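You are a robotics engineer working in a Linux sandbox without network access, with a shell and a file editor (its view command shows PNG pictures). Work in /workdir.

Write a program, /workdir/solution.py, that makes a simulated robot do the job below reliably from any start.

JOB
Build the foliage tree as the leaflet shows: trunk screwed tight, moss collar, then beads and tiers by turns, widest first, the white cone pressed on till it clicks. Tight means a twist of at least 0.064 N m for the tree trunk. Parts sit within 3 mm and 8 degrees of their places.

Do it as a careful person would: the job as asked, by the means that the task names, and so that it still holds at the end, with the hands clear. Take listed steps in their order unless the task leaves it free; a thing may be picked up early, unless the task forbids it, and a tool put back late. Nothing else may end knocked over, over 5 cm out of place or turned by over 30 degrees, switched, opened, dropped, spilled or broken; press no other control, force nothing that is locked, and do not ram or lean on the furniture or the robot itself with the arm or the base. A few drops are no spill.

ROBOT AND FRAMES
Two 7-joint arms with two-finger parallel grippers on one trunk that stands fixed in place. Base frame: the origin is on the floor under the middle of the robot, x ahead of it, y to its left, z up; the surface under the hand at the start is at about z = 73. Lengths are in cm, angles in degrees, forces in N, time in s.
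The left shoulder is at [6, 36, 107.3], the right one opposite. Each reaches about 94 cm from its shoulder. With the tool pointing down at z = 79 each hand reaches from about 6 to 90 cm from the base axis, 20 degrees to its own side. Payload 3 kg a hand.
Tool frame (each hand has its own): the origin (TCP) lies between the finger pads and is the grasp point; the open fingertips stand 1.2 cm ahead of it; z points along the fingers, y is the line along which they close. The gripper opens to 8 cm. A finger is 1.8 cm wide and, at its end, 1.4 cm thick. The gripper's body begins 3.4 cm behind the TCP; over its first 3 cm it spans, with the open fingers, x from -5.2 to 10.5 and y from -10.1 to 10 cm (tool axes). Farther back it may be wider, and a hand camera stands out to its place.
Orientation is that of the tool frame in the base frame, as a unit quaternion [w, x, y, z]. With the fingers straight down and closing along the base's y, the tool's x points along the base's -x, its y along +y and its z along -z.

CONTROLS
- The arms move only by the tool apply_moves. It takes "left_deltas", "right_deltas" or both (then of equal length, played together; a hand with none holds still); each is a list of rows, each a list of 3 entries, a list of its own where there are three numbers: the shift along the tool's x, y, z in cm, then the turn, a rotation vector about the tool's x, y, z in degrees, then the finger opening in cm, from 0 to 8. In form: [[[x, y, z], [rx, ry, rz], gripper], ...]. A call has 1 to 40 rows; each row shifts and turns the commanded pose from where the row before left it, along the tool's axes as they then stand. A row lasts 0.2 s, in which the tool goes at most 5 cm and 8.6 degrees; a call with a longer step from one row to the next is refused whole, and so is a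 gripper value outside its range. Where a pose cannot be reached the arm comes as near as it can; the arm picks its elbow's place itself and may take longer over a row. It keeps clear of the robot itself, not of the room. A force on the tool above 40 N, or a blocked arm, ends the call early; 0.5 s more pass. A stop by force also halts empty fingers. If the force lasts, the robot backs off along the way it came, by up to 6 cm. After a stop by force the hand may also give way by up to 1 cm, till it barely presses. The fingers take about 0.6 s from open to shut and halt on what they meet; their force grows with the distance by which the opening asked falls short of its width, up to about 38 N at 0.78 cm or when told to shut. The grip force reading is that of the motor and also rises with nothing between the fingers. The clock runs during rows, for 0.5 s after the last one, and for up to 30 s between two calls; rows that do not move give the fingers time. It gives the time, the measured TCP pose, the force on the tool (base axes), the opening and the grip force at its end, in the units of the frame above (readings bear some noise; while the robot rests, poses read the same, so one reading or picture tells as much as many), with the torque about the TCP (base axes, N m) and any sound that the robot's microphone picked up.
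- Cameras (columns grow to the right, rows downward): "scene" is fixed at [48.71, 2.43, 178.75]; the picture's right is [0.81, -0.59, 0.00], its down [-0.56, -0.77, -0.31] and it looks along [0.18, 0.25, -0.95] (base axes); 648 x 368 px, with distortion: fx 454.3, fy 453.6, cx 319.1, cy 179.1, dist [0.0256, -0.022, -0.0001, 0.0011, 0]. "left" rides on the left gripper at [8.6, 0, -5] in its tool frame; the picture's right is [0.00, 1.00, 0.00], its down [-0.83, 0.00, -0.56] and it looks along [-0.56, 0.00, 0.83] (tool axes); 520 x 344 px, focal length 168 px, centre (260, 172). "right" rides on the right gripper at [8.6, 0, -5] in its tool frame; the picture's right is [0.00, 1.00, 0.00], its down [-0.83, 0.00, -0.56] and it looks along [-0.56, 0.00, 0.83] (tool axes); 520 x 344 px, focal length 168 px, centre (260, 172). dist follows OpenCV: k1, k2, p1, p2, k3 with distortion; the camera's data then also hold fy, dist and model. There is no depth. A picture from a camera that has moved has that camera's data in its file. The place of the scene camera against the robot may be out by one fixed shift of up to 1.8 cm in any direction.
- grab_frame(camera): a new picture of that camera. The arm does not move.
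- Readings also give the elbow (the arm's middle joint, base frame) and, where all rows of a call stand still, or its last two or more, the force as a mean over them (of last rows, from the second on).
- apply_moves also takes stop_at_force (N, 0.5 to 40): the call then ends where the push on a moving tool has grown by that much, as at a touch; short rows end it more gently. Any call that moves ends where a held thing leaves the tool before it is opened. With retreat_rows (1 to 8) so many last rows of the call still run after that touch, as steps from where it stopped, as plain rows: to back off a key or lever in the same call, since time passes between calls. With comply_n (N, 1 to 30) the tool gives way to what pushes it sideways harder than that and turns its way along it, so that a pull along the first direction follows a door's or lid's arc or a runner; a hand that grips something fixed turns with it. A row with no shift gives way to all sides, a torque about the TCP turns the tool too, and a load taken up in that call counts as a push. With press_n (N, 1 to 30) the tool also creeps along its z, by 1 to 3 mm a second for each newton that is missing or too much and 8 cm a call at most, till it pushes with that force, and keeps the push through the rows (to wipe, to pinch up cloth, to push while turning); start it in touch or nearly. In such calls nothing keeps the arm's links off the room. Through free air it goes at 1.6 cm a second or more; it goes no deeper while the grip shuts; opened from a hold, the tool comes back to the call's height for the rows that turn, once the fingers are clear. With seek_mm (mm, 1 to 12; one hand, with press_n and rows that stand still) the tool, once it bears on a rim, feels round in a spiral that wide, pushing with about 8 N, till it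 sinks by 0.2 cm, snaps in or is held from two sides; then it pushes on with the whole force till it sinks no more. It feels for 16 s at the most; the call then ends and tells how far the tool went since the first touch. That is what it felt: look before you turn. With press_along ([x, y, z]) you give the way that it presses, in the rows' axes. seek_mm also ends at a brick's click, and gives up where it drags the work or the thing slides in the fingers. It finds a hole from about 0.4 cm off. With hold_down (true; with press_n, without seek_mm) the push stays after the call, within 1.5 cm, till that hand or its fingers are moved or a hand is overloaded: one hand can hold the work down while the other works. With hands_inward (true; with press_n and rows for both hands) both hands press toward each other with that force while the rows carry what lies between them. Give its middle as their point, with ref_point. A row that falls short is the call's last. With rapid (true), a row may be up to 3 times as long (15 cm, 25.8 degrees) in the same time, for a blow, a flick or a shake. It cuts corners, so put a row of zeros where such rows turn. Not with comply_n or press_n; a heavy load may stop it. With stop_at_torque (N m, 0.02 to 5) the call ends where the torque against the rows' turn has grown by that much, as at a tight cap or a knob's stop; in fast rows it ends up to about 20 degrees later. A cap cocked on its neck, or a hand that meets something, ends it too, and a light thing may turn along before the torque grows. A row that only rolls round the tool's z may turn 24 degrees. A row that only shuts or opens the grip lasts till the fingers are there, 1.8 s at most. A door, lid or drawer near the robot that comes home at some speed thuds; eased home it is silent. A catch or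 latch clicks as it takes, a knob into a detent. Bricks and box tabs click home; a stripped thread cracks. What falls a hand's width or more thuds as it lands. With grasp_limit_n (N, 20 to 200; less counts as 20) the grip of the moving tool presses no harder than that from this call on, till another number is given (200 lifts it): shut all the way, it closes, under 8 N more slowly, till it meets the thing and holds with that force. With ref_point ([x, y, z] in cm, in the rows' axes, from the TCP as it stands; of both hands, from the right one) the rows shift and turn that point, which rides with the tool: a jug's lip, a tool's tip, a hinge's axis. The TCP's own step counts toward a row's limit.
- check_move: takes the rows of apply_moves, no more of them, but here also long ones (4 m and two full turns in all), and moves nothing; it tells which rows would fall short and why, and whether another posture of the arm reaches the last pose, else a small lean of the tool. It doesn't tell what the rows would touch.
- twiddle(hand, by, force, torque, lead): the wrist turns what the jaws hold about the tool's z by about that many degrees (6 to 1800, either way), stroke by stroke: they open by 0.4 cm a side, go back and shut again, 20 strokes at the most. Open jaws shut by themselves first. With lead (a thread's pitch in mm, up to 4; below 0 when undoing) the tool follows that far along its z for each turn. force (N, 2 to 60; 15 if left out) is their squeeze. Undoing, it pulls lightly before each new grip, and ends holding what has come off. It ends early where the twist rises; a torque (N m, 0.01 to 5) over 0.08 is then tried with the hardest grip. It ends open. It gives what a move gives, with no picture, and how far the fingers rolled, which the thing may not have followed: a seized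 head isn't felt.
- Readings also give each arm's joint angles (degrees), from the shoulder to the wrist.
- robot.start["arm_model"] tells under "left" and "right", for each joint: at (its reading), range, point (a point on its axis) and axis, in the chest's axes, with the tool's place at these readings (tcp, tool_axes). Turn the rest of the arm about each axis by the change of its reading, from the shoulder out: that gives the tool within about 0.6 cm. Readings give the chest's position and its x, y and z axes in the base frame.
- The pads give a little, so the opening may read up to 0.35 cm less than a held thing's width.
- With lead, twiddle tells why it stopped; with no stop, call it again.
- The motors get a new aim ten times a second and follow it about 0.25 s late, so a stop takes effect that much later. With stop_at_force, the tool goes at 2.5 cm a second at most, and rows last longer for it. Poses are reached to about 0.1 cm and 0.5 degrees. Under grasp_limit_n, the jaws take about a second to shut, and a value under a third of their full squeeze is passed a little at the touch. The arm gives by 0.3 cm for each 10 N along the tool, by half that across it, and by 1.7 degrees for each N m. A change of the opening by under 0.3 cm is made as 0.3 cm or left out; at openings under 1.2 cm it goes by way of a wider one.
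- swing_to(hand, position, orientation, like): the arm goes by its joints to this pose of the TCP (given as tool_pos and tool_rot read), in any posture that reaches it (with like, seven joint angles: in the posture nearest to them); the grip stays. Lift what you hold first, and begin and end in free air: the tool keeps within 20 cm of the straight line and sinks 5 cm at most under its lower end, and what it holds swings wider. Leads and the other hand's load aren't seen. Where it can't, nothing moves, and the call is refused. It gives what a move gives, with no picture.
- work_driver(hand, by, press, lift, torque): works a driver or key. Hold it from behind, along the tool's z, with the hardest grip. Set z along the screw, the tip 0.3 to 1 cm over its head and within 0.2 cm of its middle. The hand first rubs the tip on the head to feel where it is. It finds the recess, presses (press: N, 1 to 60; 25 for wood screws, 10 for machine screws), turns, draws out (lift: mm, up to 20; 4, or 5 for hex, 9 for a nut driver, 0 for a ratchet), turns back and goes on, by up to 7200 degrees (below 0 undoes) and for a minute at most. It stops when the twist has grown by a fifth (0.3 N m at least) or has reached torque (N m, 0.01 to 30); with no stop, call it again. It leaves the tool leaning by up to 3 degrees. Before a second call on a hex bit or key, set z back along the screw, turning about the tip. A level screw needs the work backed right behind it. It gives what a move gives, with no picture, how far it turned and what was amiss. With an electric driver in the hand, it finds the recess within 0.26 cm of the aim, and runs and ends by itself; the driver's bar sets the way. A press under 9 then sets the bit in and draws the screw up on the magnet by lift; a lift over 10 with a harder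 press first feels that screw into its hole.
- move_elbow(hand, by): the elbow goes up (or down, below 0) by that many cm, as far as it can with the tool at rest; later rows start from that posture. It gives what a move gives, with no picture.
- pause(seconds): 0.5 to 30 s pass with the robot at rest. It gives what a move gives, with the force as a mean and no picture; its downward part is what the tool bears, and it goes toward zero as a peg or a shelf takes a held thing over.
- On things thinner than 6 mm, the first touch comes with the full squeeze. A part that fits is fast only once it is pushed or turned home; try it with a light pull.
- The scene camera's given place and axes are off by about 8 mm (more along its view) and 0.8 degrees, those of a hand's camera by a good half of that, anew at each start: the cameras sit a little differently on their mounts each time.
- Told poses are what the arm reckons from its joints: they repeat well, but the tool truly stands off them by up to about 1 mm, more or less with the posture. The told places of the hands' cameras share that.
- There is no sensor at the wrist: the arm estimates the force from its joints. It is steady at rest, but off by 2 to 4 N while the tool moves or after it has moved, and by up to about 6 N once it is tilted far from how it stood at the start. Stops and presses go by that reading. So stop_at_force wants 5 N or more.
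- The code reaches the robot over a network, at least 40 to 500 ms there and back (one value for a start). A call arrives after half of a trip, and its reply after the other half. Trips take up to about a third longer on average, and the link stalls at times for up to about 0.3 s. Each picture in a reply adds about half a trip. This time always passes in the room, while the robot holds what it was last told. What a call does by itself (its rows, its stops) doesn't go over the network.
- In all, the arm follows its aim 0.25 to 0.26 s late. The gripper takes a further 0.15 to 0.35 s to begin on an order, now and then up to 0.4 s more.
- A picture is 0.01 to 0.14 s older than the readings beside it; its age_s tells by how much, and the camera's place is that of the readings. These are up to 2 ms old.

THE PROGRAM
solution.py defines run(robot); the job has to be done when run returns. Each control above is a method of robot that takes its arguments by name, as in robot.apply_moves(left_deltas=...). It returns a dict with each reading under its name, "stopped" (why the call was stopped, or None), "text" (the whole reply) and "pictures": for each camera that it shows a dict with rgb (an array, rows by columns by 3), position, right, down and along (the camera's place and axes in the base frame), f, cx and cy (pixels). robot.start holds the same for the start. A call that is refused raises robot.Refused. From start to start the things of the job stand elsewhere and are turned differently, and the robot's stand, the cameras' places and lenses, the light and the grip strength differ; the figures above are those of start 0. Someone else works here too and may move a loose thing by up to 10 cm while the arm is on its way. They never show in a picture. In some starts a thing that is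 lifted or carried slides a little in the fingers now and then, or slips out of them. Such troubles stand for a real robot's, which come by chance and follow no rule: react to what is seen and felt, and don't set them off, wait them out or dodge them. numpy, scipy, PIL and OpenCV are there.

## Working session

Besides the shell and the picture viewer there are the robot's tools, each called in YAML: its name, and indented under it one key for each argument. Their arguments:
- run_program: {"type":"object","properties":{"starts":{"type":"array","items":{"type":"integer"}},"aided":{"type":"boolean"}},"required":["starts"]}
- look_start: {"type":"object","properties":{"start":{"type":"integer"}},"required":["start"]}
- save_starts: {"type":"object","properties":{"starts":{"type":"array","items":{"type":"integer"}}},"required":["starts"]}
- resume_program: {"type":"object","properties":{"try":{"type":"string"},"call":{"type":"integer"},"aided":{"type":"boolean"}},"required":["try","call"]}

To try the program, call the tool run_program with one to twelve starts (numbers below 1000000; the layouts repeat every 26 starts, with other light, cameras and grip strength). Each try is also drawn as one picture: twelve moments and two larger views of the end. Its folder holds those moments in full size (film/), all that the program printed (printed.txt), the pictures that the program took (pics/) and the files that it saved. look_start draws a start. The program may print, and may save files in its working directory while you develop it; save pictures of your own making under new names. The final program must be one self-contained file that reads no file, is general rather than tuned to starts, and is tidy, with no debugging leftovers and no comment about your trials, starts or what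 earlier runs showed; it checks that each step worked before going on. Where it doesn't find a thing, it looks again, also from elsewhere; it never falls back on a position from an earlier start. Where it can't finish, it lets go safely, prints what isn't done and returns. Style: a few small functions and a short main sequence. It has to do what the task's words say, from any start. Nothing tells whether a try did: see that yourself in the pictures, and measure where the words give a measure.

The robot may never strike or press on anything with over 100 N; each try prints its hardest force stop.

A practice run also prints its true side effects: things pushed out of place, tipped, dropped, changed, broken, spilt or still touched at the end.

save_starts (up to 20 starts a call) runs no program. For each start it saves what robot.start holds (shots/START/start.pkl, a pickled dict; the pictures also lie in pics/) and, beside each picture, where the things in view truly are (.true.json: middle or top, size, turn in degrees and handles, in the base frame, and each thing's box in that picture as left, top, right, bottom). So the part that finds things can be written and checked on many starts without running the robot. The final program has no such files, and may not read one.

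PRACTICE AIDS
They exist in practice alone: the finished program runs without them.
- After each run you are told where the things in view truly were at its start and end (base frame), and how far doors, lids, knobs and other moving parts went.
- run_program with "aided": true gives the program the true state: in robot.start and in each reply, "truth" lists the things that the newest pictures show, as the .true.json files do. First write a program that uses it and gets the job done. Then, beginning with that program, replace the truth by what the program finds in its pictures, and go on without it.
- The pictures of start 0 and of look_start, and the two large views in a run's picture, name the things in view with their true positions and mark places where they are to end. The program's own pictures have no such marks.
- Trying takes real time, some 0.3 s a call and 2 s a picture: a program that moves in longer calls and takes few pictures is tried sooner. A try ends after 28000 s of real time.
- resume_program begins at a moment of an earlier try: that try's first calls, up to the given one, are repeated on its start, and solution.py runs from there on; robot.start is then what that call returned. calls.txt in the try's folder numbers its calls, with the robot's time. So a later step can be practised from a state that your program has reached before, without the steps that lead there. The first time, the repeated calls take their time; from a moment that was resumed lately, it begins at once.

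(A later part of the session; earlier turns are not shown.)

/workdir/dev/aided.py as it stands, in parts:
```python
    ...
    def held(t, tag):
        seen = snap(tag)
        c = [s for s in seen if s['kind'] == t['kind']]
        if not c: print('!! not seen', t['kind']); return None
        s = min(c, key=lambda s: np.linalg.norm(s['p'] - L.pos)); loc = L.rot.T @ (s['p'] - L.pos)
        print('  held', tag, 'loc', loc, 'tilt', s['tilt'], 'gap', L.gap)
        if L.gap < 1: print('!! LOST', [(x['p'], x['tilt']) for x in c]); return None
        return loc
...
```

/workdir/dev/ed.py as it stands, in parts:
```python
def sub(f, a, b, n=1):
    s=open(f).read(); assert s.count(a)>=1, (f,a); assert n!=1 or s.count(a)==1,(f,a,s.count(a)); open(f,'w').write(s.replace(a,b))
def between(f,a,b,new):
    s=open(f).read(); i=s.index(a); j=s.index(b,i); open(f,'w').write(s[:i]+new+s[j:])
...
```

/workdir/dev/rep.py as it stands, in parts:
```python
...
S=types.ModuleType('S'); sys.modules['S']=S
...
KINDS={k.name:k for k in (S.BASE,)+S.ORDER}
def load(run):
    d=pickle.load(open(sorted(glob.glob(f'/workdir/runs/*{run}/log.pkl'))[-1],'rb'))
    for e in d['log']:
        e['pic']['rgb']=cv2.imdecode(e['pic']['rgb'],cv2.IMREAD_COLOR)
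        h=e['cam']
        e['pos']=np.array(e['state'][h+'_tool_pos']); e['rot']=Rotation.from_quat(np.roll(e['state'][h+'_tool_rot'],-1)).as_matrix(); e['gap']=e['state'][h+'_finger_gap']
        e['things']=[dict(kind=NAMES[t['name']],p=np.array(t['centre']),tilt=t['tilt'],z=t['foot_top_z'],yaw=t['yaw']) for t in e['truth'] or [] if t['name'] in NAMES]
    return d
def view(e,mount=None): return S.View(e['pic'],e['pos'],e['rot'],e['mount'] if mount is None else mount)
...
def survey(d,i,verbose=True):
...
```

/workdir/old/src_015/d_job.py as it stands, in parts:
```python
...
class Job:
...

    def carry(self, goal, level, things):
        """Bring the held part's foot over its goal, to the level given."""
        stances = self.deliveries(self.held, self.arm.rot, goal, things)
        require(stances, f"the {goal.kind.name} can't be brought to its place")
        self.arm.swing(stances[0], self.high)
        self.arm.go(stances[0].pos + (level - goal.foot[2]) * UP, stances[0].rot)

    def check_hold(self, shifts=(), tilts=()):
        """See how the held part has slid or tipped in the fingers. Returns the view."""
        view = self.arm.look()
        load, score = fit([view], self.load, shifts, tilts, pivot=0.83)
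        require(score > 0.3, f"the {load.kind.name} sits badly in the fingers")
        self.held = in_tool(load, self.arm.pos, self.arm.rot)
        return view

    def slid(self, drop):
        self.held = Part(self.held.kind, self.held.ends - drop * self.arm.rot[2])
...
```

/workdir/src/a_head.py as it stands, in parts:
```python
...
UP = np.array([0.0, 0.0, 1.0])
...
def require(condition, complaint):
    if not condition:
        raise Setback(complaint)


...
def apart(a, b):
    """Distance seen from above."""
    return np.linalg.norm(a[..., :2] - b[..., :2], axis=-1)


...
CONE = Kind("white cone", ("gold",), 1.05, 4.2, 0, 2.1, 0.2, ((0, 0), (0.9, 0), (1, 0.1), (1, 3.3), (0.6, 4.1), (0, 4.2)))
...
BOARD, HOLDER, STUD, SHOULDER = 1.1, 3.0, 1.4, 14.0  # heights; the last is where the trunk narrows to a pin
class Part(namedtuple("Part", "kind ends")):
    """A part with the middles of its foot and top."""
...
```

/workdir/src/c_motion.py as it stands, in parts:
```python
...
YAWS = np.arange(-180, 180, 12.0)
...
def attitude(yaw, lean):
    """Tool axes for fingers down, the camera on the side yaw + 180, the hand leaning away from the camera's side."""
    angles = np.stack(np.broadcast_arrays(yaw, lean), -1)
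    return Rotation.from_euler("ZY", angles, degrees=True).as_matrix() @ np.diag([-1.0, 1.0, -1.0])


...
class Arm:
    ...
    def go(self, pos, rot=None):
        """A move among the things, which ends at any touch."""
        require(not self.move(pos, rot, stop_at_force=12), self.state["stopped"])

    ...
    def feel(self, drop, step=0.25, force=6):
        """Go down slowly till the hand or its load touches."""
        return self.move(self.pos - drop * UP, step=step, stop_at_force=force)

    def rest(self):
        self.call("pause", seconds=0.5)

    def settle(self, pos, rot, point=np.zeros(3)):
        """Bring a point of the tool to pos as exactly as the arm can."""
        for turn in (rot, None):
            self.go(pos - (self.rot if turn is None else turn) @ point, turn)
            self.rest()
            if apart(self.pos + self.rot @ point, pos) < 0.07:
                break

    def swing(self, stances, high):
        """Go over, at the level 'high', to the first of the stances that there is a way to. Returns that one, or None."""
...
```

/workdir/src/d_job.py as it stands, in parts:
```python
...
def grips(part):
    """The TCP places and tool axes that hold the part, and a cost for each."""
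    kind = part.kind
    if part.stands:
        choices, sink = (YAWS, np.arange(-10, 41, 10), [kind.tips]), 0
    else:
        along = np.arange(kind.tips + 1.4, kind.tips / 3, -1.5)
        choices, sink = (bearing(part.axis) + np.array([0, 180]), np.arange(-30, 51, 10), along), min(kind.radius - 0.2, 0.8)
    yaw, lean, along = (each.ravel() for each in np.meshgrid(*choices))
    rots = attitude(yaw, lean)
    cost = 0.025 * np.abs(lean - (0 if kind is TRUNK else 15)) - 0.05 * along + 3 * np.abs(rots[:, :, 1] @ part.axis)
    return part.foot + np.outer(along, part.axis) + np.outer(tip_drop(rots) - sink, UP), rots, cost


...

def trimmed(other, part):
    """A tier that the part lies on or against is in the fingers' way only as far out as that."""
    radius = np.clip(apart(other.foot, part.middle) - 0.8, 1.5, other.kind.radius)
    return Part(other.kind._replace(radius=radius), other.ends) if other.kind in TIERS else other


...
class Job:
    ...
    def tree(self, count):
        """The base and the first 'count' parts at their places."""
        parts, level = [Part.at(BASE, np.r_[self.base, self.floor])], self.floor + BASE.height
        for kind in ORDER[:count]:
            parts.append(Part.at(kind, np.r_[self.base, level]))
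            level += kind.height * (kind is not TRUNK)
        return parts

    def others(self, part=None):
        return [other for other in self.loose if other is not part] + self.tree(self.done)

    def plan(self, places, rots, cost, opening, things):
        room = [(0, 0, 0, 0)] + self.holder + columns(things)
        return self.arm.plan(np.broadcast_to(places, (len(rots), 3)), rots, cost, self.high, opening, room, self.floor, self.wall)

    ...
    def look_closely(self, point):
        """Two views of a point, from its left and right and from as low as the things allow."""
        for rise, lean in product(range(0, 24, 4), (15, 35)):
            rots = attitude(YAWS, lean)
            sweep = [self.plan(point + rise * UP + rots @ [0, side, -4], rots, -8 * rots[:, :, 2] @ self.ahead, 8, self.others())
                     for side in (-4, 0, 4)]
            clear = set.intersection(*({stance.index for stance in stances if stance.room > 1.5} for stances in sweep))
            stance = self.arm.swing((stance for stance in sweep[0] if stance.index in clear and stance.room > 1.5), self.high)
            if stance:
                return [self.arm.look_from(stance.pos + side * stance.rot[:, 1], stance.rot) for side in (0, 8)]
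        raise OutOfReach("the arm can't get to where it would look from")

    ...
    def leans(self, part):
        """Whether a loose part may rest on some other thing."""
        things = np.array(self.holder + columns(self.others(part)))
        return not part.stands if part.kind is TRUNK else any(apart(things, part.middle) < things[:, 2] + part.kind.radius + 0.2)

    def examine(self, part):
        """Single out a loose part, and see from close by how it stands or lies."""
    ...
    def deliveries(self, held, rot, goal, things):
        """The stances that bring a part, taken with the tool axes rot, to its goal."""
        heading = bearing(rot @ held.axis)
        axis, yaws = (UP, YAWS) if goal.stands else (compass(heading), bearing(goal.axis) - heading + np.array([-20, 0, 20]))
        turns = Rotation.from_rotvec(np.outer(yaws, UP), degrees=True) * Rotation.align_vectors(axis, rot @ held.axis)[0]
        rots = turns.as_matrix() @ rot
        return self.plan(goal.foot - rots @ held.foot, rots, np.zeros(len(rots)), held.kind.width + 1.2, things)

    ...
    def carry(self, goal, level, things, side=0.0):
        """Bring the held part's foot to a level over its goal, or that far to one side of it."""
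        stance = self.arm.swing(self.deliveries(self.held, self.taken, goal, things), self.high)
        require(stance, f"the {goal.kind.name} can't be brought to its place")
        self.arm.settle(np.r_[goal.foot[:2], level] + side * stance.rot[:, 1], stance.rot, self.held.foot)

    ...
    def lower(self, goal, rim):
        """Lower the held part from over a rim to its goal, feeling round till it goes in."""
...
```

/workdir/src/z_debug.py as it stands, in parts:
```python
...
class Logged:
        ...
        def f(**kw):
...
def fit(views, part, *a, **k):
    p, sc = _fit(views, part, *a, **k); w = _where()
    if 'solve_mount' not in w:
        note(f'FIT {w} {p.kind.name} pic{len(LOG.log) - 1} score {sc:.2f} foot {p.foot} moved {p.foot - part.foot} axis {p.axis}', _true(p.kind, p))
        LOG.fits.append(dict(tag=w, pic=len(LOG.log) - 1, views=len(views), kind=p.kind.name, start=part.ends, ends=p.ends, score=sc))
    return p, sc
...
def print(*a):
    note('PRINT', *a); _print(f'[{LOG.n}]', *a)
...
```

```bash
cd /workdir; sed -n 260,500p src/d_job.py
```

```text
        arm, kind, tall = self.arm, part.kind, part.kind is TRUNK and part.stands
        stance = arm.swing(self.choose(part, goal, things), self.high)
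        if not stance:
            return False
        self.tried.append(stance.rot)
        view = arm.look_from(stance.pos + (7 if tall else 4.5) * UP, stance.rot)
        found, score = fit([view], part, 0.8 * LEVEL, profile=TIP if tall else None)
        require(score > 0.42, f"the {kind.name} has gone from its place")
        pos, arm.opening = stance.pos + found.foot - part.foot, kind.width + 1.6
        arm.settle(pos + (3 if tall else 1.2) * UP, stance.rot)
        arm.feel(arm.pos[2] - pos[2], step=0.3)
        require(arm.pos[2] - pos[2] < 0.8, f"the fingers landed on something by the {kind.name}")
        self.seize(found)
        self.source, self.tried = found, []
        return True

    def seize(self, part):
        """Shut the fingers on the part, which brings it to the middle between them."""
        self.arm.grip(0)
        require(-0.6 < self.arm.gap - part.kind.width < 0.3, f"the fingers missed the {part.kind.name}")
        self.taken, self.held = self.arm.rot, Part(part.kind, in_tool(part, self.arm.pos, self.arm.rot).ends * [1, 0, 1])

    def carry(self, goal, level, things, side=0.0):
        """Bring the held part's foot to a level over its goal, or that far to one side of it."""
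        stance = self.arm.swing(self.deliveries(self.held, self.taken, goal, things), self.high)
        require(stance, f"the {goal.kind.name} can't be brought to its place")
        self.arm.settle(np.r_[goal.foot[:2], level] + side * stance.rot[:, 1], stance.rot, self.held.foot)

    def touch_off(self, level, lift):
        """Feel for a known level with the held part, to learn how far that has slid in the fingers."""
        arm = self.arm
        require(arm.feel(self.load.foot[2] - level + 0.7, step=0.2) and self.holding, f"the {self.held.kind.name} finds no footing")
        arm.rest()
        self.held = Part(self.held.kind, self.held.ends - (self.load.foot[2] - level) * arm.rot[2])
        arm.go(arm.pos + lift * UP)

    def lower(self, goal, rim):
        """Lower the held part from over a rim to its goal, feeling round till it goes in."""
        rot, level = Rotation.align_vectors(goal.axis, self.load.axis)[0].as_matrix() @ self.arm.rot, rim + 0.6
        for offset in AROUND:
            self.arm.settle(np.r_[goal.foot[:2], level] + offset, rot, self.held.foot)
            self.arm.feel(level - goal.foot[2], step=0.2)
            require(self.holding, f"the {goal.kind.name} slipped out")
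            if self.load.foot[2] < goal.foot[2] + 0.7:
                return
            level = self.load.foot[2] + 0.4
        raise Setback(f"the {goal.kind.name} does not go on")

    def release(self):
        """Let go, rise clear and open wide."""
        self.arm.grip(self.held.kind.width + 1.4 if self.held else max(self.arm.opening, self.arm.gap + 1.4))
        self.held = None
        self.arm.move(np.r_[self.arm.pos[:2], min(self.high, self.arm.pos[2] + 6)])
        self.arm.opening = 8

    def set_down(self, goal):
        """Put the held part on the board, or the trunk into its holder."""
        level = goal.foot[2]
        self.carry(goal, level + HOLDER + 1.5, self.others())
        if any(apart(goal.foot, np.array(holder)) < 1 for holder in self.holder):
            self.lower(Part(goal.kind, goal.ends + UP), level + HOLDER + 0.5)
        self.arm.feel(self.load.foot[2] - level + (2 if goal.kind is TRUNK else -0.05))
        self.release()

    def free_places(self, part):
        """Clear places on the board; first those near the working arm and away from the edge, last those behind the tree."""
        grid, size = chart(self.middle, (50, 50), self.floor)[::6, ::6].reshape(-1, 3), max(part.kind.radius, 4.3)
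        things = np.array(self.holder + columns(self.others()))
        free = (apart(grid[:, None], things) - things[:, 2]).min(1) > size + 1
        grid = grid[free & (self.margin(grid) > 4.3) & (apart(grid, self.base) > 18.3)]
        behind = (grid[:, :2] - self.base) @ self.ahead[:2] > 8
        return grid[np.argsort(apart(grid, self.home) + 0.3 * apart(grid, part.foot) + 30 * behind - 2 * self.margin(grid).clip(0, 9))]

    def relocate(self, part):
        """Move a part to where it is easy to take. A lying trunk is stood up, a smaller part turned toward the arm."""
        kind = part.kind
        for place in self.free_places(part)[::3]:
            goal = self.resting(kind, place, UP if part.stands or kind is TRUNK else compass(bearing(self.home - place)))
            if self.take(part, goal, self.others()):
                return self.set_down(goal)
        raise OutOfReach(f"the {kind.name} is out of the hand's reach")

    def change_hands(self):
        self.arm.park(self.high)
        self.arm, self.idle = self.idle, self.arm

    def make_way(self, part):
        """For a part that the hand can't get at: move its neighbour aside, or have the other arm bring it."""
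        near = [other for other in self.loose if apart(np.array(columns([part])), other.middle).min() < other.kind.radius + 4]
        if near and self.setbacks % 2 == 0:
            self.loose.append(part)
            return self.relocate(self.examine(near[self.setbacks // 2 % len(near)]))
        self.change_hands()
        try:
            self.relocate(self.examine(part))
        finally:
            self.recover()
            self.change_hands()

    def cramped(self):
        """A part that can be taken now, but hardly once the tree stands."""
        rings = [part for part in self.loose if part.kind is not TRUNK]
        for part in reversed(rings):
            built = max(i for i, kind in enumerate(ORDER) if kind is part.kind)
            now, later = (self.plan(*grips(part), part.kind.width + 1.6, [trimmed(other, part) for other in things]) for things in
                          (self.others(part), [other for other in rings if other is not part] + self.tree(built)))
            if now and not (later and later[0].room > 2) or now and part.kind not in TIERS and self.leans(part):
                return part

    # Building

    def advance(self):
        """Check the last step, look over the board and do the next thing."""
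        if self.middle is None:
            self.find_board()
        if self.done and self.fumbled:
            self.free_tip()
        if self.done:
            self.inspect()
        if self.done == len(ORDER):
            return
        self.survey()
        if not self.calibrated:
            return self.calibrate()
        cramped = None if self.done or self.tries > 10 or not self.loose[0].stands else self.cramped()
        if cramped:
            return self.relocate(self.examine(cramped))
        kind = ORDER[self.done]
        parts = sorted((part for part in self.loose if part.kind is kind), key=lambda part: (not self.leans(part), apart(part.foot, self.base)))
        self.fumbled = not parts
        require(parts, f"the {kind.name} is not in sight")
        part = parts[max(0, self.setbacks - 4) % len(parts)]
        if kind is TRUNK and part.stands and apart(part.foot, self.base) < 0.8:
            return self.screw_trunk()
        try:
            self.fetch(part := self.examine(part))
        except OutOfReach:
            self.make_way(part)

    def fetch(self, part):
        """Take the next part and put it on, or else move it to a better place."""
        kind, level = part.kind, self.seat.foot[2]
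        level = level if kind in (TRUNK, CONE) else max(level + 0.2, self.pin - 3.9 - kind.tips)
        goal, things = Part.at(kind, np.r_[self.base, level]), [other for other in self.others() if other.kind is not TRUNK]
        if self.leans(part) or not self.take(part, goal, things):
            return self.relocate(part)
        self.fumbled = True
        (self.stand_trunk if kind is TRUNK else self.mount_part)(goal, things)
        self.fumbled = False
        self.release()

    def stand_trunk(self, goal, things):
        """Stand the trunk on the base's stud."""
        arm, top = self.arm, self.floor + BASE.height
        self.carry(goal, top + STUD + 2, things, side=3)
        self.touch_off(top, STUD + 0.8)
        view = arm.look()
        (trunk, seen), (base, score) = fit([view], self.load, (), 0.07, 0.83, FOOT), fit([view], self.tree(0)[0], 1.2 * LEVEL)
        require(seen > 0.4, "the trunk sits badly in the fingers")
        require(score > 0.33, "the base has gone from its place")
        self.held = in_tool(trunk, arm.pos, arm.rot)
        self.lower(Part.at(TRUNK, np.r_[base.foot[:2], goal.foot[2]]), top + STUD)
        require(self.load.foot[2] > top + 0.22, "the trunk has missed the stud")

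    def straddle(self, level, opening, turn=0):
        """Bring the fingers straight down round the trunk's tip, to have their ends at that level."""
        pos, rots = np.r_[self.base, level + 1.2], attitude(YAWS, 0)
        stance = self.arm.swing(self.plan(pos, rots, -3 * np.abs(rots[:, :, 1] @ compass(turn + 90)), opening, self.tree(0)), self.high)
        require(stance, "the trunk is out of the hand's reach")
        self.arm.opening = opening
        self.arm.settle(pos + 4.5 * UP, stance.rot)
        self.arm.feel(4.5, step=0.3)

    def screw_trunk(self):
        require(self.sight_trunk(self.look_closely(np.r_[self.base, self.pin + 0.4])), "the trunk is not standing on the base")
        self.straddle(self.shoulder - 2.2, 6)
        for _ in range(4):
            stopped = self.arm.call("twiddle", hand=self.arm.side, by=1800, force=15, torque=0.11, lead=1.25)
            if stopped:
                break
        self.release()
        require("torque asked" in (stopped or ""), "the trunk does not get tight")
        self.done, self.fumbled = 1, False

    def mount_part(self, goal, things):
        """Thread a ring onto the trunk, to slide home from there, or put the cone on."""
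        self.carry(goal, self.pin + 2, things, side=0.85 if goal.kind is CONE else 1.1)
        self.touch_off(self.pin, 0.6)
        self.arm.snapped = False
        self.lower(goal, self.pin)
        if goal.kind is CONE:
            self.press_cone()

    def press_cone(self):
        for force in (25, 35):
            if not self.arm.snapped:
                self.arm.feel(1.2, step=0.1, force=force)
        require(self.arm.snapped, "the cone does not click")

    def free_tip(self):
        """Pinch at the tip from two sides: a fallen ring that is caught there is put back, the cone pressed on."""
        kind, self.fumbled = ORDER[self.done], False
        level = np.clip(self.seat.ends[1, 2] + 0.2, self.shoulder - 0.8, self.shoulder + 0.7)
        for turn in (0, 90):
            self.straddle(level, kind.width + 2.4, turn)
            self.arm.grip(kind.width - 0.7)
            if self.arm.gap > kind.width - 0.45:
                self.seize(Part.at(kind, np.r_[self.base, self.arm.pos[2] - 1.2 - kind.tips]))
                if kind is not CONE:
                    return self.recover()
                self.press_cone()
                return self.release()
            self.release()

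    def recover(self):
        """Put back what the hand still holds, and get it free."""
        with suppress(Setback, self.robot.Refused):
            if self.holding:
                self.set_down(self.source)
        if self.holding:
            self.arm.feel(self.arm.pos[2] - self.floor, step=0.5)
        self.release()


def run(robot):
    job = Job(robot)
    job.idle.park(job.high)
    complaint = "no headway"
    while job.done < len(ORDER) and job.tries < 20:
        done = job.done
        try:
            job.advance()
            job.setbacks = 0
        except (Setback, robot.Refused) as trouble:
            complaint, job.setbacks = str(trouble), job.setbacks + 1
            print("Setback:", complaint)
            job.recover()
        job.tries = 0 if job.done > done else job.tries + 1
    job.arm.park(job.high + 4)
    left = ", ".join(kind.name for kind in ORDER[job.done:])
    print(f"Not done ({complaint}): {left}." if left else "The tree is built.")
```

```bash
cd /workdir; cat src/z_debug.py src/y_drops.py; cat dev/plans.txt dev/mkdrops.py build.sh dev/ed.py; cat dev/rep.py; cat dev/n.sh; cat dev/t34.py
```

```text
# ---------------------------------------------------------------- development logging
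import pickle as _pickle, sys as _sys, time as _time, traceback as _tb
np.set_printoptions(precision=2, suppress=True, linewidth=200)
_LINES = []
_NAMES = {"moss collar": "moss collar", "spacer bead": "bead", "white cone topper": "white cone", "tree trunk": "trunk", "concrete tree base": "base",
          **{k + " tier": k + " tier" for k in ("widest", "wide", "middle", "narrow", "narrowest")}}
def note(*a):
    _LINES.append(' '.join(map(str, a)))
def _where():
    f = _sys._getframe(2); out = []
    while f:
        n = f.f_code.co_name
        if n in vars(Job) and n != 'advance' or n == 'solve_mount': out.append(n)
        f = f.f_back
    return '/'.join(out[::-1])
class Logged:
    def __init__(s, robot):
        s.r = robot; s.start = robot.start; s.Refused = robot.Refused; s.last = robot.start; s.log = []; s.n = 0; s.fits = []
        s.truth = robot.start.get('truth')
    def __getattr__(s, name):
        def f(**kw):
            s.n += 1
            try: r = getattr(s.r, name)(**kw)
            except s.Refused as e:
                note(f'  #{s.n} {name} REFUSED {e}'); raise
            if r.get('truth') is not None: s.truth = r['truth']
            if name == 'grab_frame':
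                p = r['pictures'][kw['camera']]
                s.log.append(dict(n=s.n, tag=_where(), cam=kw['camera'], done=JOB.done, mount=JOB.arm.mount, floor=JOB.floor, held=JOB.held and (JOB.held.kind.name, JOB.held.ends),
                                  pic={k: (cv2.imencode('.png', v)[1] if k == 'rgb' else v) for k, v in p.items()},
                                  state={k: v for k, v in s.last.items() if k not in ('pictures', 'truth', 'text', 'arm_model')}, truth=r.get('truth')))
            elif name != 'check_move':
                s.last = r
                extra = [l for l in r['text'].split('\n') if not l.startswith(('left', 'right', 'chest', 'clock', 'truth', 'stops so far'))]
                h = 'right' if 'right_deltas' in kw or kw.get('hand') == 'right' or name == 'pause' and JOB.arm.side == 'right' else 'left'
                note(f"  #{s.n} {r['clock']:.0f}s {name[:5]} {_where()[-24:]} {r[h+'_tool_pos']} gap {r[h+'_finger_gap']} F {r[h+'_force']} q {[round(a) for a in r[h+'_joint angles']]}", ' | '.join(e[:70] for e in extra))
            return r
        return f
    def save(s):
        open('notes.txt', 'w').write('\n'.join(_LINES) + '\n')
        _pickle.dump(dict(log=s.log, fits=s.fits, start={k: v for k, v in s.start.items() if k != 'pictures'}), open('log.pkl', 'wb'))
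def _true(kind, near):
    c = [t for t in LOG.truth or [] if _NAMES.get(t['name']) == kind.name]
    if not c: return ''
    t = min(c, key=lambda t: np.linalg.norm(np.array(t['centre']) - near.ends.mean(0)))
    return f"err {(near.ends.mean(0) - t['centre'])[:2]} top {near.ends[:, 2].max() - t['foot_top_z'][1]:.2f} tilt {t['tilt']}"
_fit = fit
def fit(views, part, *a, **k):
    p, sc = _fit(views, part, *a, **k); w = _where()
    if 'solve_mount' not in w:
        note(f'FIT {w} {p.kind.name} pic{len(LOG.log) - 1} score {sc:.2f} foot {p.foot} moved {p.foot - part.foot} axis {p.axis}', _true(p.kind, p))
        LOG.fits.append(dict(tag=w, pic=len(LOG.log) - 1, views=len(views), kind=p.kind.name, start=part.ends, ends=p.ends, score=sc))
    return p, sc
_solve = solve_mount
def solve_mount(views, target, mount):
    m, w = _solve(views, target, mount); note('MOUNT', m[:3], np.degrees(m[3:] - mount[3:]), 'worst %.1f' % w, 'floor %.2f' % target.foot[2]); return m, w
def _wrap(name, after=None):
    old = getattr(Job, name)
    def new(self, *a, **k):
        r = old(self, *a, **k)
        if after: after(self, a, r)
        return r
    setattr(Job, name, new)
_init = Job.__init__
def _new_init(self, robot):
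    global JOB
    JOB = self; _init(self, robot)
Job.__init__ = _new_init
_wrap('spot', lambda j, a, r: _SPOTS.append(f'{a[0].name[:9]}({r[0][0]:.1f},{r[0][1]:.1f}):{r[1]:.2f}'))
_SPOTS = []
_wrap('survey', lambda j, a, r: (note(f'SURVEY done={j.done} pic{len(LOG.log) - 1}', *_SPOTS), _SPOTS.clear()))
_wrap('find_board', lambda j, a, r: note('BOARD', j.middle, j.half, j.ahead, j.wood))
_swing = Arm.swing
def _new_swing(self, stances, high):
    r = _swing(self, stances, high)
    if 'look' not in _where(): note('SWING', _where(), r and f'room {r.room:.1f} z {r.rot[:, 2]} y {r.rot[:, 1]} q {r.posture.round()}')
    return r
Arm.swing = _new_swing
_stray = Job.find_stray
def _new_stray(self, kind):
    n, m = len(_SPOTS), len(self.loose); _stray(self, kind); top = max(_SPOTS[n:], key=lambda s: float(s.split(':')[1])); del _SPOTS[n:]
    _SPOTS.append(f'[stray {top} {self.loose[m:] and self.loose[-1].foot}]')
Job.find_stray = _new_stray
_wrap('examine', lambda j, a, r: note('EXAMINED', r.kind.name, r.foot, r.axis, _true(r.kind, r)))
_wrap('inspect', lambda j, a, r: note('INSPECTED done', j.done, 'base', j.base))
_wrap('touch_off', lambda j, a, r: note('TOUCHED', j.held.kind.name, 'slid %.2f' % ((in_tool(j.source, *_TOOK[-1]).foot - j.held.foot) @ j.arm.rot[2]), j.load.foot))
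_TOOK = []
_wrap('seize', lambda j, a, r: _TOOK.append((j.arm.pos, j.arm.rot)))
_wrap('change_hands', lambda j, a, r: note('HANDS', j.arm.side))
_wrap('lower', lambda j, a, r: note('LOWERED', a[0].kind.name, j.load.foot, 'goal', a[0].foot))
_print = print
def print(*a):
    note('PRINT', *a); _print(f'[{LOG.n}]', *a)
_run = run
def run(robot):
    global LOG
    LOG = Logged(robot); t = _time.process_time()
    try: _run(LOG)
    except Exception as e: note(_tb.format_exc()); _print("CRASH", repr(e))
    finally: note('CPU', _time.process_time() - t); LOG.save()


# ---------------------------------------------------------------- development: drop things on purpose
_PLANS = __PLANS__
_move = Arm.move
_DROPPED = set()
def _scenario():
    return _PLANS.get(tuple(np.round(LOG.start['pictures']['scene']['position'], 2)))
def _drop_move(self, pos, rot=None, step=3.5, **options):
    plan = self.side == 'left' and JOB.held is not None and _scenario()
    if plan and self.gap > 1 and abs(pos[2] - self.pos[2]) > 4.6:
        where = _where(); key = (JOB.done, 'relocate' in where and JOB.held.kind.name)
        name = JOB.held.kind.name.split()[-1]; way = 'up' if pos[2] > self.pos[2] else 'down'
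        rule = plan.get(('s' if key[1] else '') + name)
        if rule and rule[0] == way and key not in _DROPPED and 'carry' in where and 'recover' not in where:
            _DROPPED.add(key)
            rng = np.random.default_rng(LOG.n); share = rng.uniform(*rule[1:3])
            off = np.r_[rng.normal(0, rule[3], 2), 0] if len(rule) > 3 else 0
            _move(self, self.pos + share * (pos - self.pos) + off, rot, step, **options)
            print('TEST DROP', JOB.held.kind.name, JOB.load.foot)
            self.grip(JOB.held.kind.width + 1.2); self.rest(); self.rest()
            _move(self, np.r_[self.pos[:2], JOB.high]); self.grip(0); self.state["stopped"] = "test drop"
            return 'test drop'
    return _move(self, pos, rot, step, **options)
Arm.move = _drop_move
{206:{'trunk':('down',0.1,0.8)},
 10:{'trunk':('up',0.7,1.0)},
 230:{'tier':('down',0.1,0.9)},
 226:{'bead':('down',0.1,0.9)},
 9:{'tier':('up',0.5,1),'scone':('down',0.1,0.6)},
 219:{'collar':('down',0.1,0.9),'cone':('down',0.1,0.9),'sbead':('up',0.5,1.0)},
 2:{'trunk':('down',0.1,0.8),'sbead':('up',0.5,1.0),'scone':('down',0.1,0.6)},
 3:{'collar':('down',0.1,0.9),'cone':('down',0.1,0.9)},
 5:{'sbead':('down',0.1,0.6),'scone':('up',0.5,1),'bead':('up',0.5,1),'cone':('down',0.1,0.9)},
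}
import pickle,sys,numpy as np
plans=eval(open('/workdir/dev/plans.txt').read())
P={}
for s,p in plans.items():
    st=pickle.load(open(f'/workdir/shots/{s}/start.pkl','rb'))
    P[tuple(float(x) for x in np.round(st['pictures']['scene']['position'],2))]=p
assert len(P)==len(plans)
open('/workdir/dev/drops_gen.py','w').write(open('/workdir/src/y_drops.py').read().replace('__PLANS__',repr(P)))
#!/bin/bash
cd /workdir; cat src/[a-d]_*.py $1 $2 > solution.py; python -m py_compile solution.py; rm -rf __pycache__; wc -l solution.py
def sub(f, a, b, n=1):
    s=open(f).read(); assert s.count(a)>=1, (f,a); assert n!=1 or s.count(a)==1,(f,a,s.count(a)); open(f,'w').write(s.replace(a,b))
def between(f,a,b,new):
    s=open(f).read(); i=s.index(a); j=s.index(b,i); open(f,'w').write(s[:i]+new+s[j:])
A,B,C,D,Z=('/workdir/src/'+n+'.py' for n in ('a_head','b_vision','c_motion','d_job','z_debug'))
import pickle,glob,cv2,numpy as np,sys,types
sys.path.insert(0,'/workdir/dev')
from logs import show
from scipy.spatial.transform import Rotation
np.set_printoptions(precision=2,suppress=True,linewidth=200)
S=types.ModuleType('S'); sys.modules['S']=S
exec(compile(''.join(open(f).read() for f in sorted(glob.glob('/workdir/src/[a-d]_*.py'))),'S','exec'),S.__dict__)
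NAMES = {"moss collar": "moss collar", "spacer bead": "bead", "white cone topper": "white cone", "tree trunk": "trunk", "concrete tree base": "base",
          **{k + " tier": k + " tier" for k in ("widest", "wide", "middle", "narrow", "narrowest")}}
KINDS={k.name:k for k in (S.BASE,)+S.ORDER}
def load(run):
    d=pickle.load(open(sorted(glob.glob(f'/workdir/runs/*{run}/log.pkl'))[-1],'rb'))
    for e in d['log']:
        e['pic']['rgb']=cv2.imdecode(e['pic']['rgb'],cv2.IMREAD_COLOR)
        h=e['cam']
        e['pos']=np.array(e['state'][h+'_tool_pos']); e['rot']=Rotation.from_quat(np.roll(e['state'][h+'_tool_rot'],-1)).as_matrix(); e['gap']=e['state'][h+'_finger_gap']
        e['things']=[dict(kind=NAMES[t['name']],p=np.array(t['centre']),tilt=t['tilt'],z=t['foot_top_z'],yaw=t['yaw']) for t in e['truth'] or [] if t['name'] in NAMES]
    return d
def view(e,mount=None): return S.View(e['pic'],e['pos'],e['rot'],e['mount'] if mount is None else mount)
PAL=np.array([(230,200,150),(120,100,80),(60,110,200),(150,255,0),(0,120,0),(0,220,200),(170,170,170),(130,50,0),(255,200,0),(255,0,255),(255,255,255)],np.uint8)
def draw(rgb,v,part,col=(255,0,0),sc=1):
    off,lev,w=S.strokes(part,v.eye)
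    px=v.project(part.foot+lev*(part.ends[1]-part.foot)+off)
    for l,ww in zip(px,w):
        for a,b,x in zip(l[:-1],l[1:],ww):
            if x>0: cv2.circle(rgb,tuple(int(round(c*16)) for c in ((a+b)/2+0.5)*sc-0.5),12,col,-1,cv2.LINE_AA,4)
    return rgb
def zoom(e,v,parts,half=60,sc=3,cols=((255,0,0),(0,0,255),(255,255,0))):
    im=cv2.resize(e['pic']['rgb'],None,fx=sc,fy=sc,interpolation=cv2.INTER_CUBIC)
    for p,c in zip(parts,cols): draw(im,v,p,c,sc)
    c=(v.project(parts[0].ends.mean(0))*sc).astype(int)
    im=cv2.copyMakeBorder(im,*[half*sc]*4,cv2.BORDER_CONSTANT)
    return im[max(c[1],0):c[1]+2*half*sc,max(c[0],0):c[0]+2*half*sc]
def fake_job(d,e):
    st=pickle.load(open('/workdir/shots/1/start.pkl','rb'))
    st={**st,**d['start']}
    r=types.SimpleNamespace(start={**pickle.load(open('/workdir/shots/1/start.pkl','rb'))})
    j=S.Job(r); j.arm.state=e['state']; j.arm.mount=e['mount']; j.floor=e['floor']; j.done=e['done']
    j.middle,j.half=np.array([76.2,27.5,0]),np.array([16,41.]); 
    n=0.45*S.UP-0.89*j.ahead; j.wall=np.r_[n,-n@(j.middle+(j.half[0]+2)*j.ahead+(j.floor-1)*S.UP)]
    return j
def wood_of(e):
    v=view(e); g=S.chart((76.2,27.5),(15,40),74.1); t=v.read(v.tone,g)
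    m=(np.linalg.norm((t-S.WOOD)*[1,1,.3],axis=2)<0.33)&(v.read(v.open,g)>.9)
    return np.median(t[m],0)
def survey(d,i,verbose=True):
    L=d['log']; j=fake_job(d,L[i]); j.wood=wood_of(L[1]); it=iter(L[i-2:i+1])
    if j.done: j.base=np.array([67.7,27.5]); j.holder=[(67.7,16,3,77.1)]
    j.look_down=lambda m: view(next(it))
    sp=j.spot; out=[]
    def spot(k,*a,**kw):
        r=sp(k,*a,**kw); out.append(f'{k.name[:9]}({r[0][0]:.1f},{r[0][1]:.1f}):{r[1]:.2f}'); return r
    j.spot=spot; j.survey()
    if verbose: print(*out)
    return j
def old(run):
    """views of an 011 run, with the mount solved from the low views"""
    import logs
    L=logs.load(run); H=[e for e in L if e['cam']=='left']
    e=H[0]; p=e['pic']
    m0=np.r_[(p['position']-e['pos'])@e['rot'],Rotation.from_matrix(e['rot'].T@np.transpose([p[a] for a in ('right','down','along')])).as_rotvec()]
    for e in H:
        e['mount']=m0
        for t in e['things']: t['kind']={'collar':'moss collar','topper':'white cone','widest':'widest tier','wide':'wide tier','middle':'middle tier','narrow':'narrow tier','narrowest':'narrowest tier'}.get(t['kind'],t['kind'])
    low=[e for e in H if e['tag'].startswith('low')]
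    c=[t for t in low[0]['things'] if t['kind']=='moss collar'][0]
    m,w=S.solve_mount([view(e) for e in low],S.Part.at(S.COLLAR,np.r_[c['p'][:2],74.1]),m0)
    for e in H: e['mount']=m
    return H,w
#!/bin/bash
# n.sh RUN from to [all]
f=$(ls -d /workdir/runs/*$1|tail -1)/notes.txt
awk -v a=${2:-0} -v b=${3:-99999} -v all=${4:-0} '/^  #/{n=substr($1,2)+0} n>=a&&n<=b{ if ($0 ~ /^  #/ && !all && $0 !~ /stopped|heard|REFUSED/) next;
 if ($0 ~ /^FIT [a-z_\/]*examine/) { k++; match($0,/score [0-9.]+/); s=substr($0,RSTART+6,4)+0; if (k==1 || s>m) {m=s; L=$0}; next }
 if (k) { print L " (of " k ")"; k=0 }
 print}' $f | sed 's/(left hand): the force on the tool changed by as muc/touch/; s/ q \[[^]]*\] stopped/ stopped/; s/ as was asked; the commanded.*//' | grep -vE "^INSPECTED|inspect/sight_trunk" | cut -c1-${W:-200}
from rep import *
import time
def ex(n,isurvey,iviews,kind):
    d=load(n); L=d['log']; j=survey(d,isurvey,False); j.look_closely=lambda p:[view(e) for e in L[iviews-1:iviews+1]]
    parts=sorted((p for p in j.loose if p.kind is kind),key=lambda p:(not j.leans(p),S.apart(p.foot,j.base)))
    p=parts[0]; t0=time.time()
    c=j.cramped() if not j.done else None
    f=j.examine(p); t=min((t for t in L[iviews]['things'] if t['kind']==kind.name),key=lambda t:np.linalg.norm(t['p']-f.middle))
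    print(n,isurvey,'n',len(parts),'spot',p.middle,'leans',j.leans(f),'found',f.middle,f.axis,'err',f.middle-t['p'],t['tilt'],'%.1fs'%(time.time()-t0),'cramped',c and (c.kind.name,c.foot))
    for place in j.free_places(f)[:1]:
        st=next(j.choose(f,j.resting(kind,place),j.others()),None); print('    ',place,st and (st.room,st.pos,st.rot[:,1],st.rot[:,2]))
ex('018_start4',51,53,S.BEAD); ex('018_start4',79,81,S.BEAD); ex('018_start115',116,118,S.BEAD); ex('018_start115',132,134,S.BEAD); ex('018_start115',38,118,S.BEAD)
d=load('018_start119')
for i in (141,146,151):
    for sb in (0,1):
        L=d['log']; j=fake_job(d,L[i]); j.setbacks=sb; j.wood=wood_of(L[1]); it=iter(L[i-2:i+1]); j.base=np.array([67.7,27.5]); j.holder=[(67.7,16,3,77.1)]
        j.look_down=lambda m: view(next(it)); j.survey(); print(i,sb,[(p.kind.name,p.foot) for p in j.loose])
```

```bash
cd /workdir; rm -rf src_022; cp -r src src_022; cd dev; cat > e40.py <<'EOF'
from ed import *
# A
sub(D,'''def trimmed(other, part):''','''def padded(part, by):
    return Part(part.kind._replace(radius=part.kind.radius + by), part.ends + by * UP)


def trimmed(other, part):''')
sub(D,'''        for rise, lean in product(range(0, 24, 4), (15, 35)):
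            rots = attitude(YAWS, lean)
            sweep = [self.plan(point + rise * UP + rots @ [0, side, -4], rots, -8 * rots[:, :, 2] @ self.ahead, 8, self.others())
''','''        things = [padded(part, 1.2) for part in self.loose] + self.tree(self.done)
        for rise, lean in product(range(0, 24, 4), (15, 35)):
            rots = attitude(YAWS, lean)
            sweep = [self.plan(point + rise * UP + rots @ [0, side, -4], rots, -8 * rots[:, :, 2] @ self.ahead, 8, things)
''')
# C
between(D,'''    def carry(self, goal, level, things, side=0.0):''','''    def lower(self''','''    def carry(self, goal, level, things):
        """Bring the held part's foot to a level over its goal."""
        stance = self.arm.swing(self.deliveries(self.held, self.taken, goal, things), self.high)
        require(stance, f"the {goal.kind.name} can't be brought to its place")
        self.arm.settle(np.r_[goal.foot[:2], level], stance.rot, self.held.foot)

    def touch_off(self, level, side, lift):
        """Feel for a known level that far to one side, to learn how far the held part has slid in the fingers."""
        arm = self.arm
        arm.settle(arm.pos + side * arm.rot[:, 1], arm.rot)
        require(arm.feel(self.load.foot[2] - level + 0.7, step=0.2) and self.holding, f"the {self.held.kind.name} finds no footing")
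        arm.rest()
        self.held = Part(self.held.kind, self.held.ends - (self.load.foot[2] - level) * arm.rot[2])
        arm.go(arm.pos + lift * UP)

''')
sub(D,'''things, side=3)
        self.touch_off(top, STUD + 0.8)''','''things)
        self.touch_off(top, 3, STUD + 0.8)''')
sub(D,'''things, side=0.85 if goal.kind is CONE else 1.1)
        self.touch_off(self.pin, 0.6)''','''things)
        self.touch_off(self.pin, 0.85 if goal.kind is CONE else 1.1, 0.6)''')
# D
sub(D,'np.arange(-10, 41, 10), [kind.tips]','np.arange(-20, 41, 10), [kind.tips]')
EOF
python e40.py; cat > t39.py <<'EOF'
from rep import *
import time
def ex(n,iviews,kind,verbose=False):
    d=load(n); L=d['log']; isurvey=max(i for i in range(iviews) if L[i]['tag'].startswith('survey'))
    j=survey(d,isurvey,False); j.look_closely=lambda p:[view(e) for e in L[iviews-1:iviews+1]]
    F=[f for f in d['fits'] if f['pic']==iviews and 'examine' in f['tag']]
    p=S.Part(kind,F[0]['start']); j.loose=[q for q in j.loose if not(q.kind is kind and S.apart(q.foot,p.foot)<1.5)]+[p]
    t0=time.time(); fit=S.fit; out=[]
    def logfit(*a,**k):
        r=fit(*a,**k); out.append(r); return r
    S.fit=logfit
    try: f=j.examine(p)
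    except S.Setback as e: print(n,iviews,e); return
    finally: S.fit=fit
    t=min((t for t in L[iviews]['things'] if t['kind']==kind.name),key=lambda t:np.linalg.norm(t['p']-f.middle))
    print(n,iviews,kind.name,'leans',j.leans(f),'found',f.middle,f.axis,'err',f.middle-t['p'],'tilt',t['tilt'],'%.1fs'%(time.time()-t0))
    if verbose:
        for r,s in [out[0]]+sorted(out[1:],key=lambda r:-r[1])[:4]: print('      %.2f'%s,r.middle,r.axis,'err',r.middle-t['p'])
if __name__=='__main__':
  import sys
  for n,ii in (('022_start117',(137,145)),('022_start5',(23,29)),('022_start219',(151,165)),('022_start226',(120,128)),('018_start4',(53,81)),('018_start115',(118,134))):
    d=load(n)
    for i in ii:
        k=[f['kind'] for f in d['fits'] if f['pic']==i and 'examine' in f['tag']][0]
        ex(n,i,KINDS[k],len(sys.argv)>1)
EOF
python t39.py v
```

```text
022_start117 137 white cone leans False found [70.26 57.25 75.03] [0.28 0.14 0.95] err [-0.54  1.15 -0.07] tilt 90 1.3s
      0.36 [70.33 57.44 76.14] [0. 0. 1.] err [-0.47  1.34  1.04]
      0.60 [70.85 56.18 75.18] [ 0.39 -0.91 -0.13] err [0.05 0.08 0.08]
      0.58 [70.85 56.12 75.12] [ 0.36 -0.91 -0.2 ] err [0.05 0.02 0.02]
      0.57 [70.26 57.25 75.03] [0.28 0.14 0.95] err [-0.54  1.15 -0.07]
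      0.50 [70.85 56.39 74.9 ] [-0.29  0.95  0.13] err [ 0.05  0.29 -0.2 ]
022_start117 145 white cone leans False found [70.14 57.29 74.93] [0.3  0.12 0.95] err [-0.66  1.19 -0.17] tilt 90 1.3s
      0.36 [70.29 57.49 76.14] [0. 0. 1.] err [-0.51  1.39  1.04]
      0.60 [70.75 56.2  74.98] [ 0.47 -0.88  0.03] err [-0.05  0.1  -0.12]
      0.58 [70.14 57.29 74.93] [0.3  0.12 0.95] err [-0.66  1.19 -0.17]
      0.54 [70.73 56.21 75.02] [ 0.31 -0.93 -0.19] err [-0.07  0.11 -0.08]
      0.50 [70.62 56.25 74.73] [ 0.59 -0.73  0.35] err [-0.18  0.15 -0.37]
022_start5 23 white cone leans False found [83.81 31.91 74.86] [ 0.32 -0.11  0.94] err [ 0.51 -1.29 -0.24] tilt 95 1.3s
      0.47 [83.87 31.89 76.24] [0. 0. 1.] err [ 0.57 -1.31  1.14]
      0.64 [83.21 33.26 75.08] [-0.43  0.9   0.04] err [-0.09  0.06 -0.02]
      0.62 [83.81 31.91 74.86] [ 0.32 -0.11  0.94] err [ 0.51 -1.29 -0.24]
      0.61 [83.19 33.23 75.  ] [-0.32  0.92  0.23] err [-0.11  0.03 -0.1 ]
      0.55 [83.22 33.01 74.62] [ 0.44 -0.89 -0.08] err [-0.08 -0.19 -0.48]
022_start5 29 white cone leans False found [83.99 31.61 74.88] [0.29 0.1  0.95] err [ 0.69 -1.49 -0.22] tilt 90 1.2s
      0.46 [83.85 31.91 76.24] [0. 0. 1.] err [ 0.55 -1.19  1.14]
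      0.69 [83.99 31.61 74.88] [0.29 0.1  0.95] err [ 0.69 -1.49 -0.22]
      0.64 [83.36 33.08 75.28] [-0.46  0.89  0.03] err [ 0.06 -0.02  0.18]
      0.64 [83.31 33.09 75.23] [-0.45  0.89  0.03] err [ 0.01 -0.01  0.13]
      0.55 [83.42 32.79 75.07] [ 0.48 -0.88 -0.05] err [ 0.12 -0.31 -0.03]
022_start219 151 white cone leans False found [71.86 17.23 74.94] [-0.01  0.09  1.  ] err [-1.14 -0.57 -0.16] tilt 90 1.3s
      0.51 [71.86 17.3  76.15] [0. 0. 1.] err [-1.14 -0.5   1.05]
      0.59 [72.97 17.89 75.14] [ 0.92  0.37 -0.16] err [-0.03  0.09  0.04]
      0.58 [73.01 17.86 75.03] [0.94 0.35 0.04] err [ 0.01  0.06 -0.07]
      0.56 [71.86 17.23 74.94] [-0.01  0.09  1.  ] err [-1.14 -0.57 -0.16]
      0.49 [72.62 17.55 74.49] [-0.83 -0.44 -0.34] err [-0.38 -0.25 -0.61]
022_start219 165 white cone leans True found [73.01 17.88 75.1 ] [0.94 0.35 0.  ] err [0.01 0.08 0.  ] tilt 90 1.3s
      0.44 [74.05 18.28 77.45] [0. 0. 1.] err [1.05 0.48 2.35]
      0.63 [73.01 17.88 75.11] [ 0.93  0.34 -0.12] err [0.01 0.08 0.01]
      0.62 [73.03 17.86 75.07] [ 0.94  0.34 -0.04] err [ 0.03  0.06 -0.03]
      0.54 [73.52 18.21 75.64] [-0.19  0.1   0.98] err [0.52 0.41 0.54]
      0.51 [72.46 17.65 75.05] [-0.9  -0.38 -0.22] err [-0.54 -0.15 -0.05]
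022_start226 120 wide tier leans True found [81.47  4.39 73.86] [0. 0. 1.] err [-1.03  0.49 -1.94] tilt 8 0.0s
      0.57 [82.1   4.03 75.14] [0. 0. 1.] err [-0.4   0.13 -0.66]
      0.60 [81.47  4.39 73.86] [0. 0. 1.] err [-1.03  0.49 -1.94]
022_start226 128 wide tier leans True found [81.5   4.38 73.8 ] [0. 0. 1.] err [-1.1   0.48 -2.  ] tilt 8 0.0s
      0.60 [82.18  4.04 75.14] [0. 0. 1.] err [-0.42  0.14 -0.66]
      0.62 [81.5   4.38 73.8 ] [0. 0. 1.] err [-1.1   0.48 -2.  ]
018_start4 53 bead leans True found [77.   14.53 74.7 ] [0. 0. 1.] err [-0.   -0.07 -0.5 ] tilt 25 0.3s
      0.56 [76.89 14.58 74.7 ] [0. 0. 1.] err [-0.11 -0.02 -0.5 ]
      0.60 [77.   14.53 75.03] [0. 0. 1.] err [-0.   -0.07 -0.17]
      0.59 [77.18 14.55 74.99] [-1.    0.05 -0.02] err [ 0.18 -0.05 -0.21]
      0.53 [76.85 14.45 74.65] [-0.36 -0.92  0.15] err [-0.15 -0.15 -0.55]
      0.53 [77.02 14.59 75.19] [-0.39  0.85  0.35] err [ 0.02 -0.01 -0.01]
018_start4 81 bead leans True found [76.98 14.56 74.7 ] [0. 0. 1.] err [-0.02 -0.04 -0.4 ] tilt 25 0.3s
      0.57 [76.9  14.56 74.7 ] [0. 0. 1.] err [-0.1  -0.04 -0.4 ]
      0.60 [76.98 14.56 74.86] [0. 0. 1.] err [-0.02 -0.04 -0.24]
      0.52 [77.06 14.51 75.13] [-0.81  0.56  0.19] err [ 0.06 -0.09  0.03]
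      0.51 [77.23 14.49 74.69] [-0.58 -0.79 -0.18] err [ 0.23 -0.11 -0.41]
      0.49 [77.05 14.52 75.13] [-0.92  0.24  0.32] err [ 0.05 -0.08  0.03]
018_start115 118 narrow tier leans True found [79.85 42.62 75.1 ] [0. 0. 1.] err [ 0.15 -0.08  0.2 ] tilt 0 0.0s
      0.63 [79.9  42.56 75.1 ] [0. 0. 1.] err [ 0.2  -0.14  0.2 ]
      0.65 [79.85 42.62 74.92] [0. 0. 1.] err [ 0.15 -0.08  0.02]
018_start115 134 narrow tier leans True found [80.41 41.4  75.88] [0. 0. 1.] err [ 0.61 -1.4   0.98] tilt 0 0.0s
      0.66 [80.5  41.83 75.1 ] [0. 0. 1.] err [ 0.7  -0.97  0.2 ]
      0.71 [80.41 41.4  75.88] [0. 0. 1.] err [ 0.61 -1.4   0.98]
```

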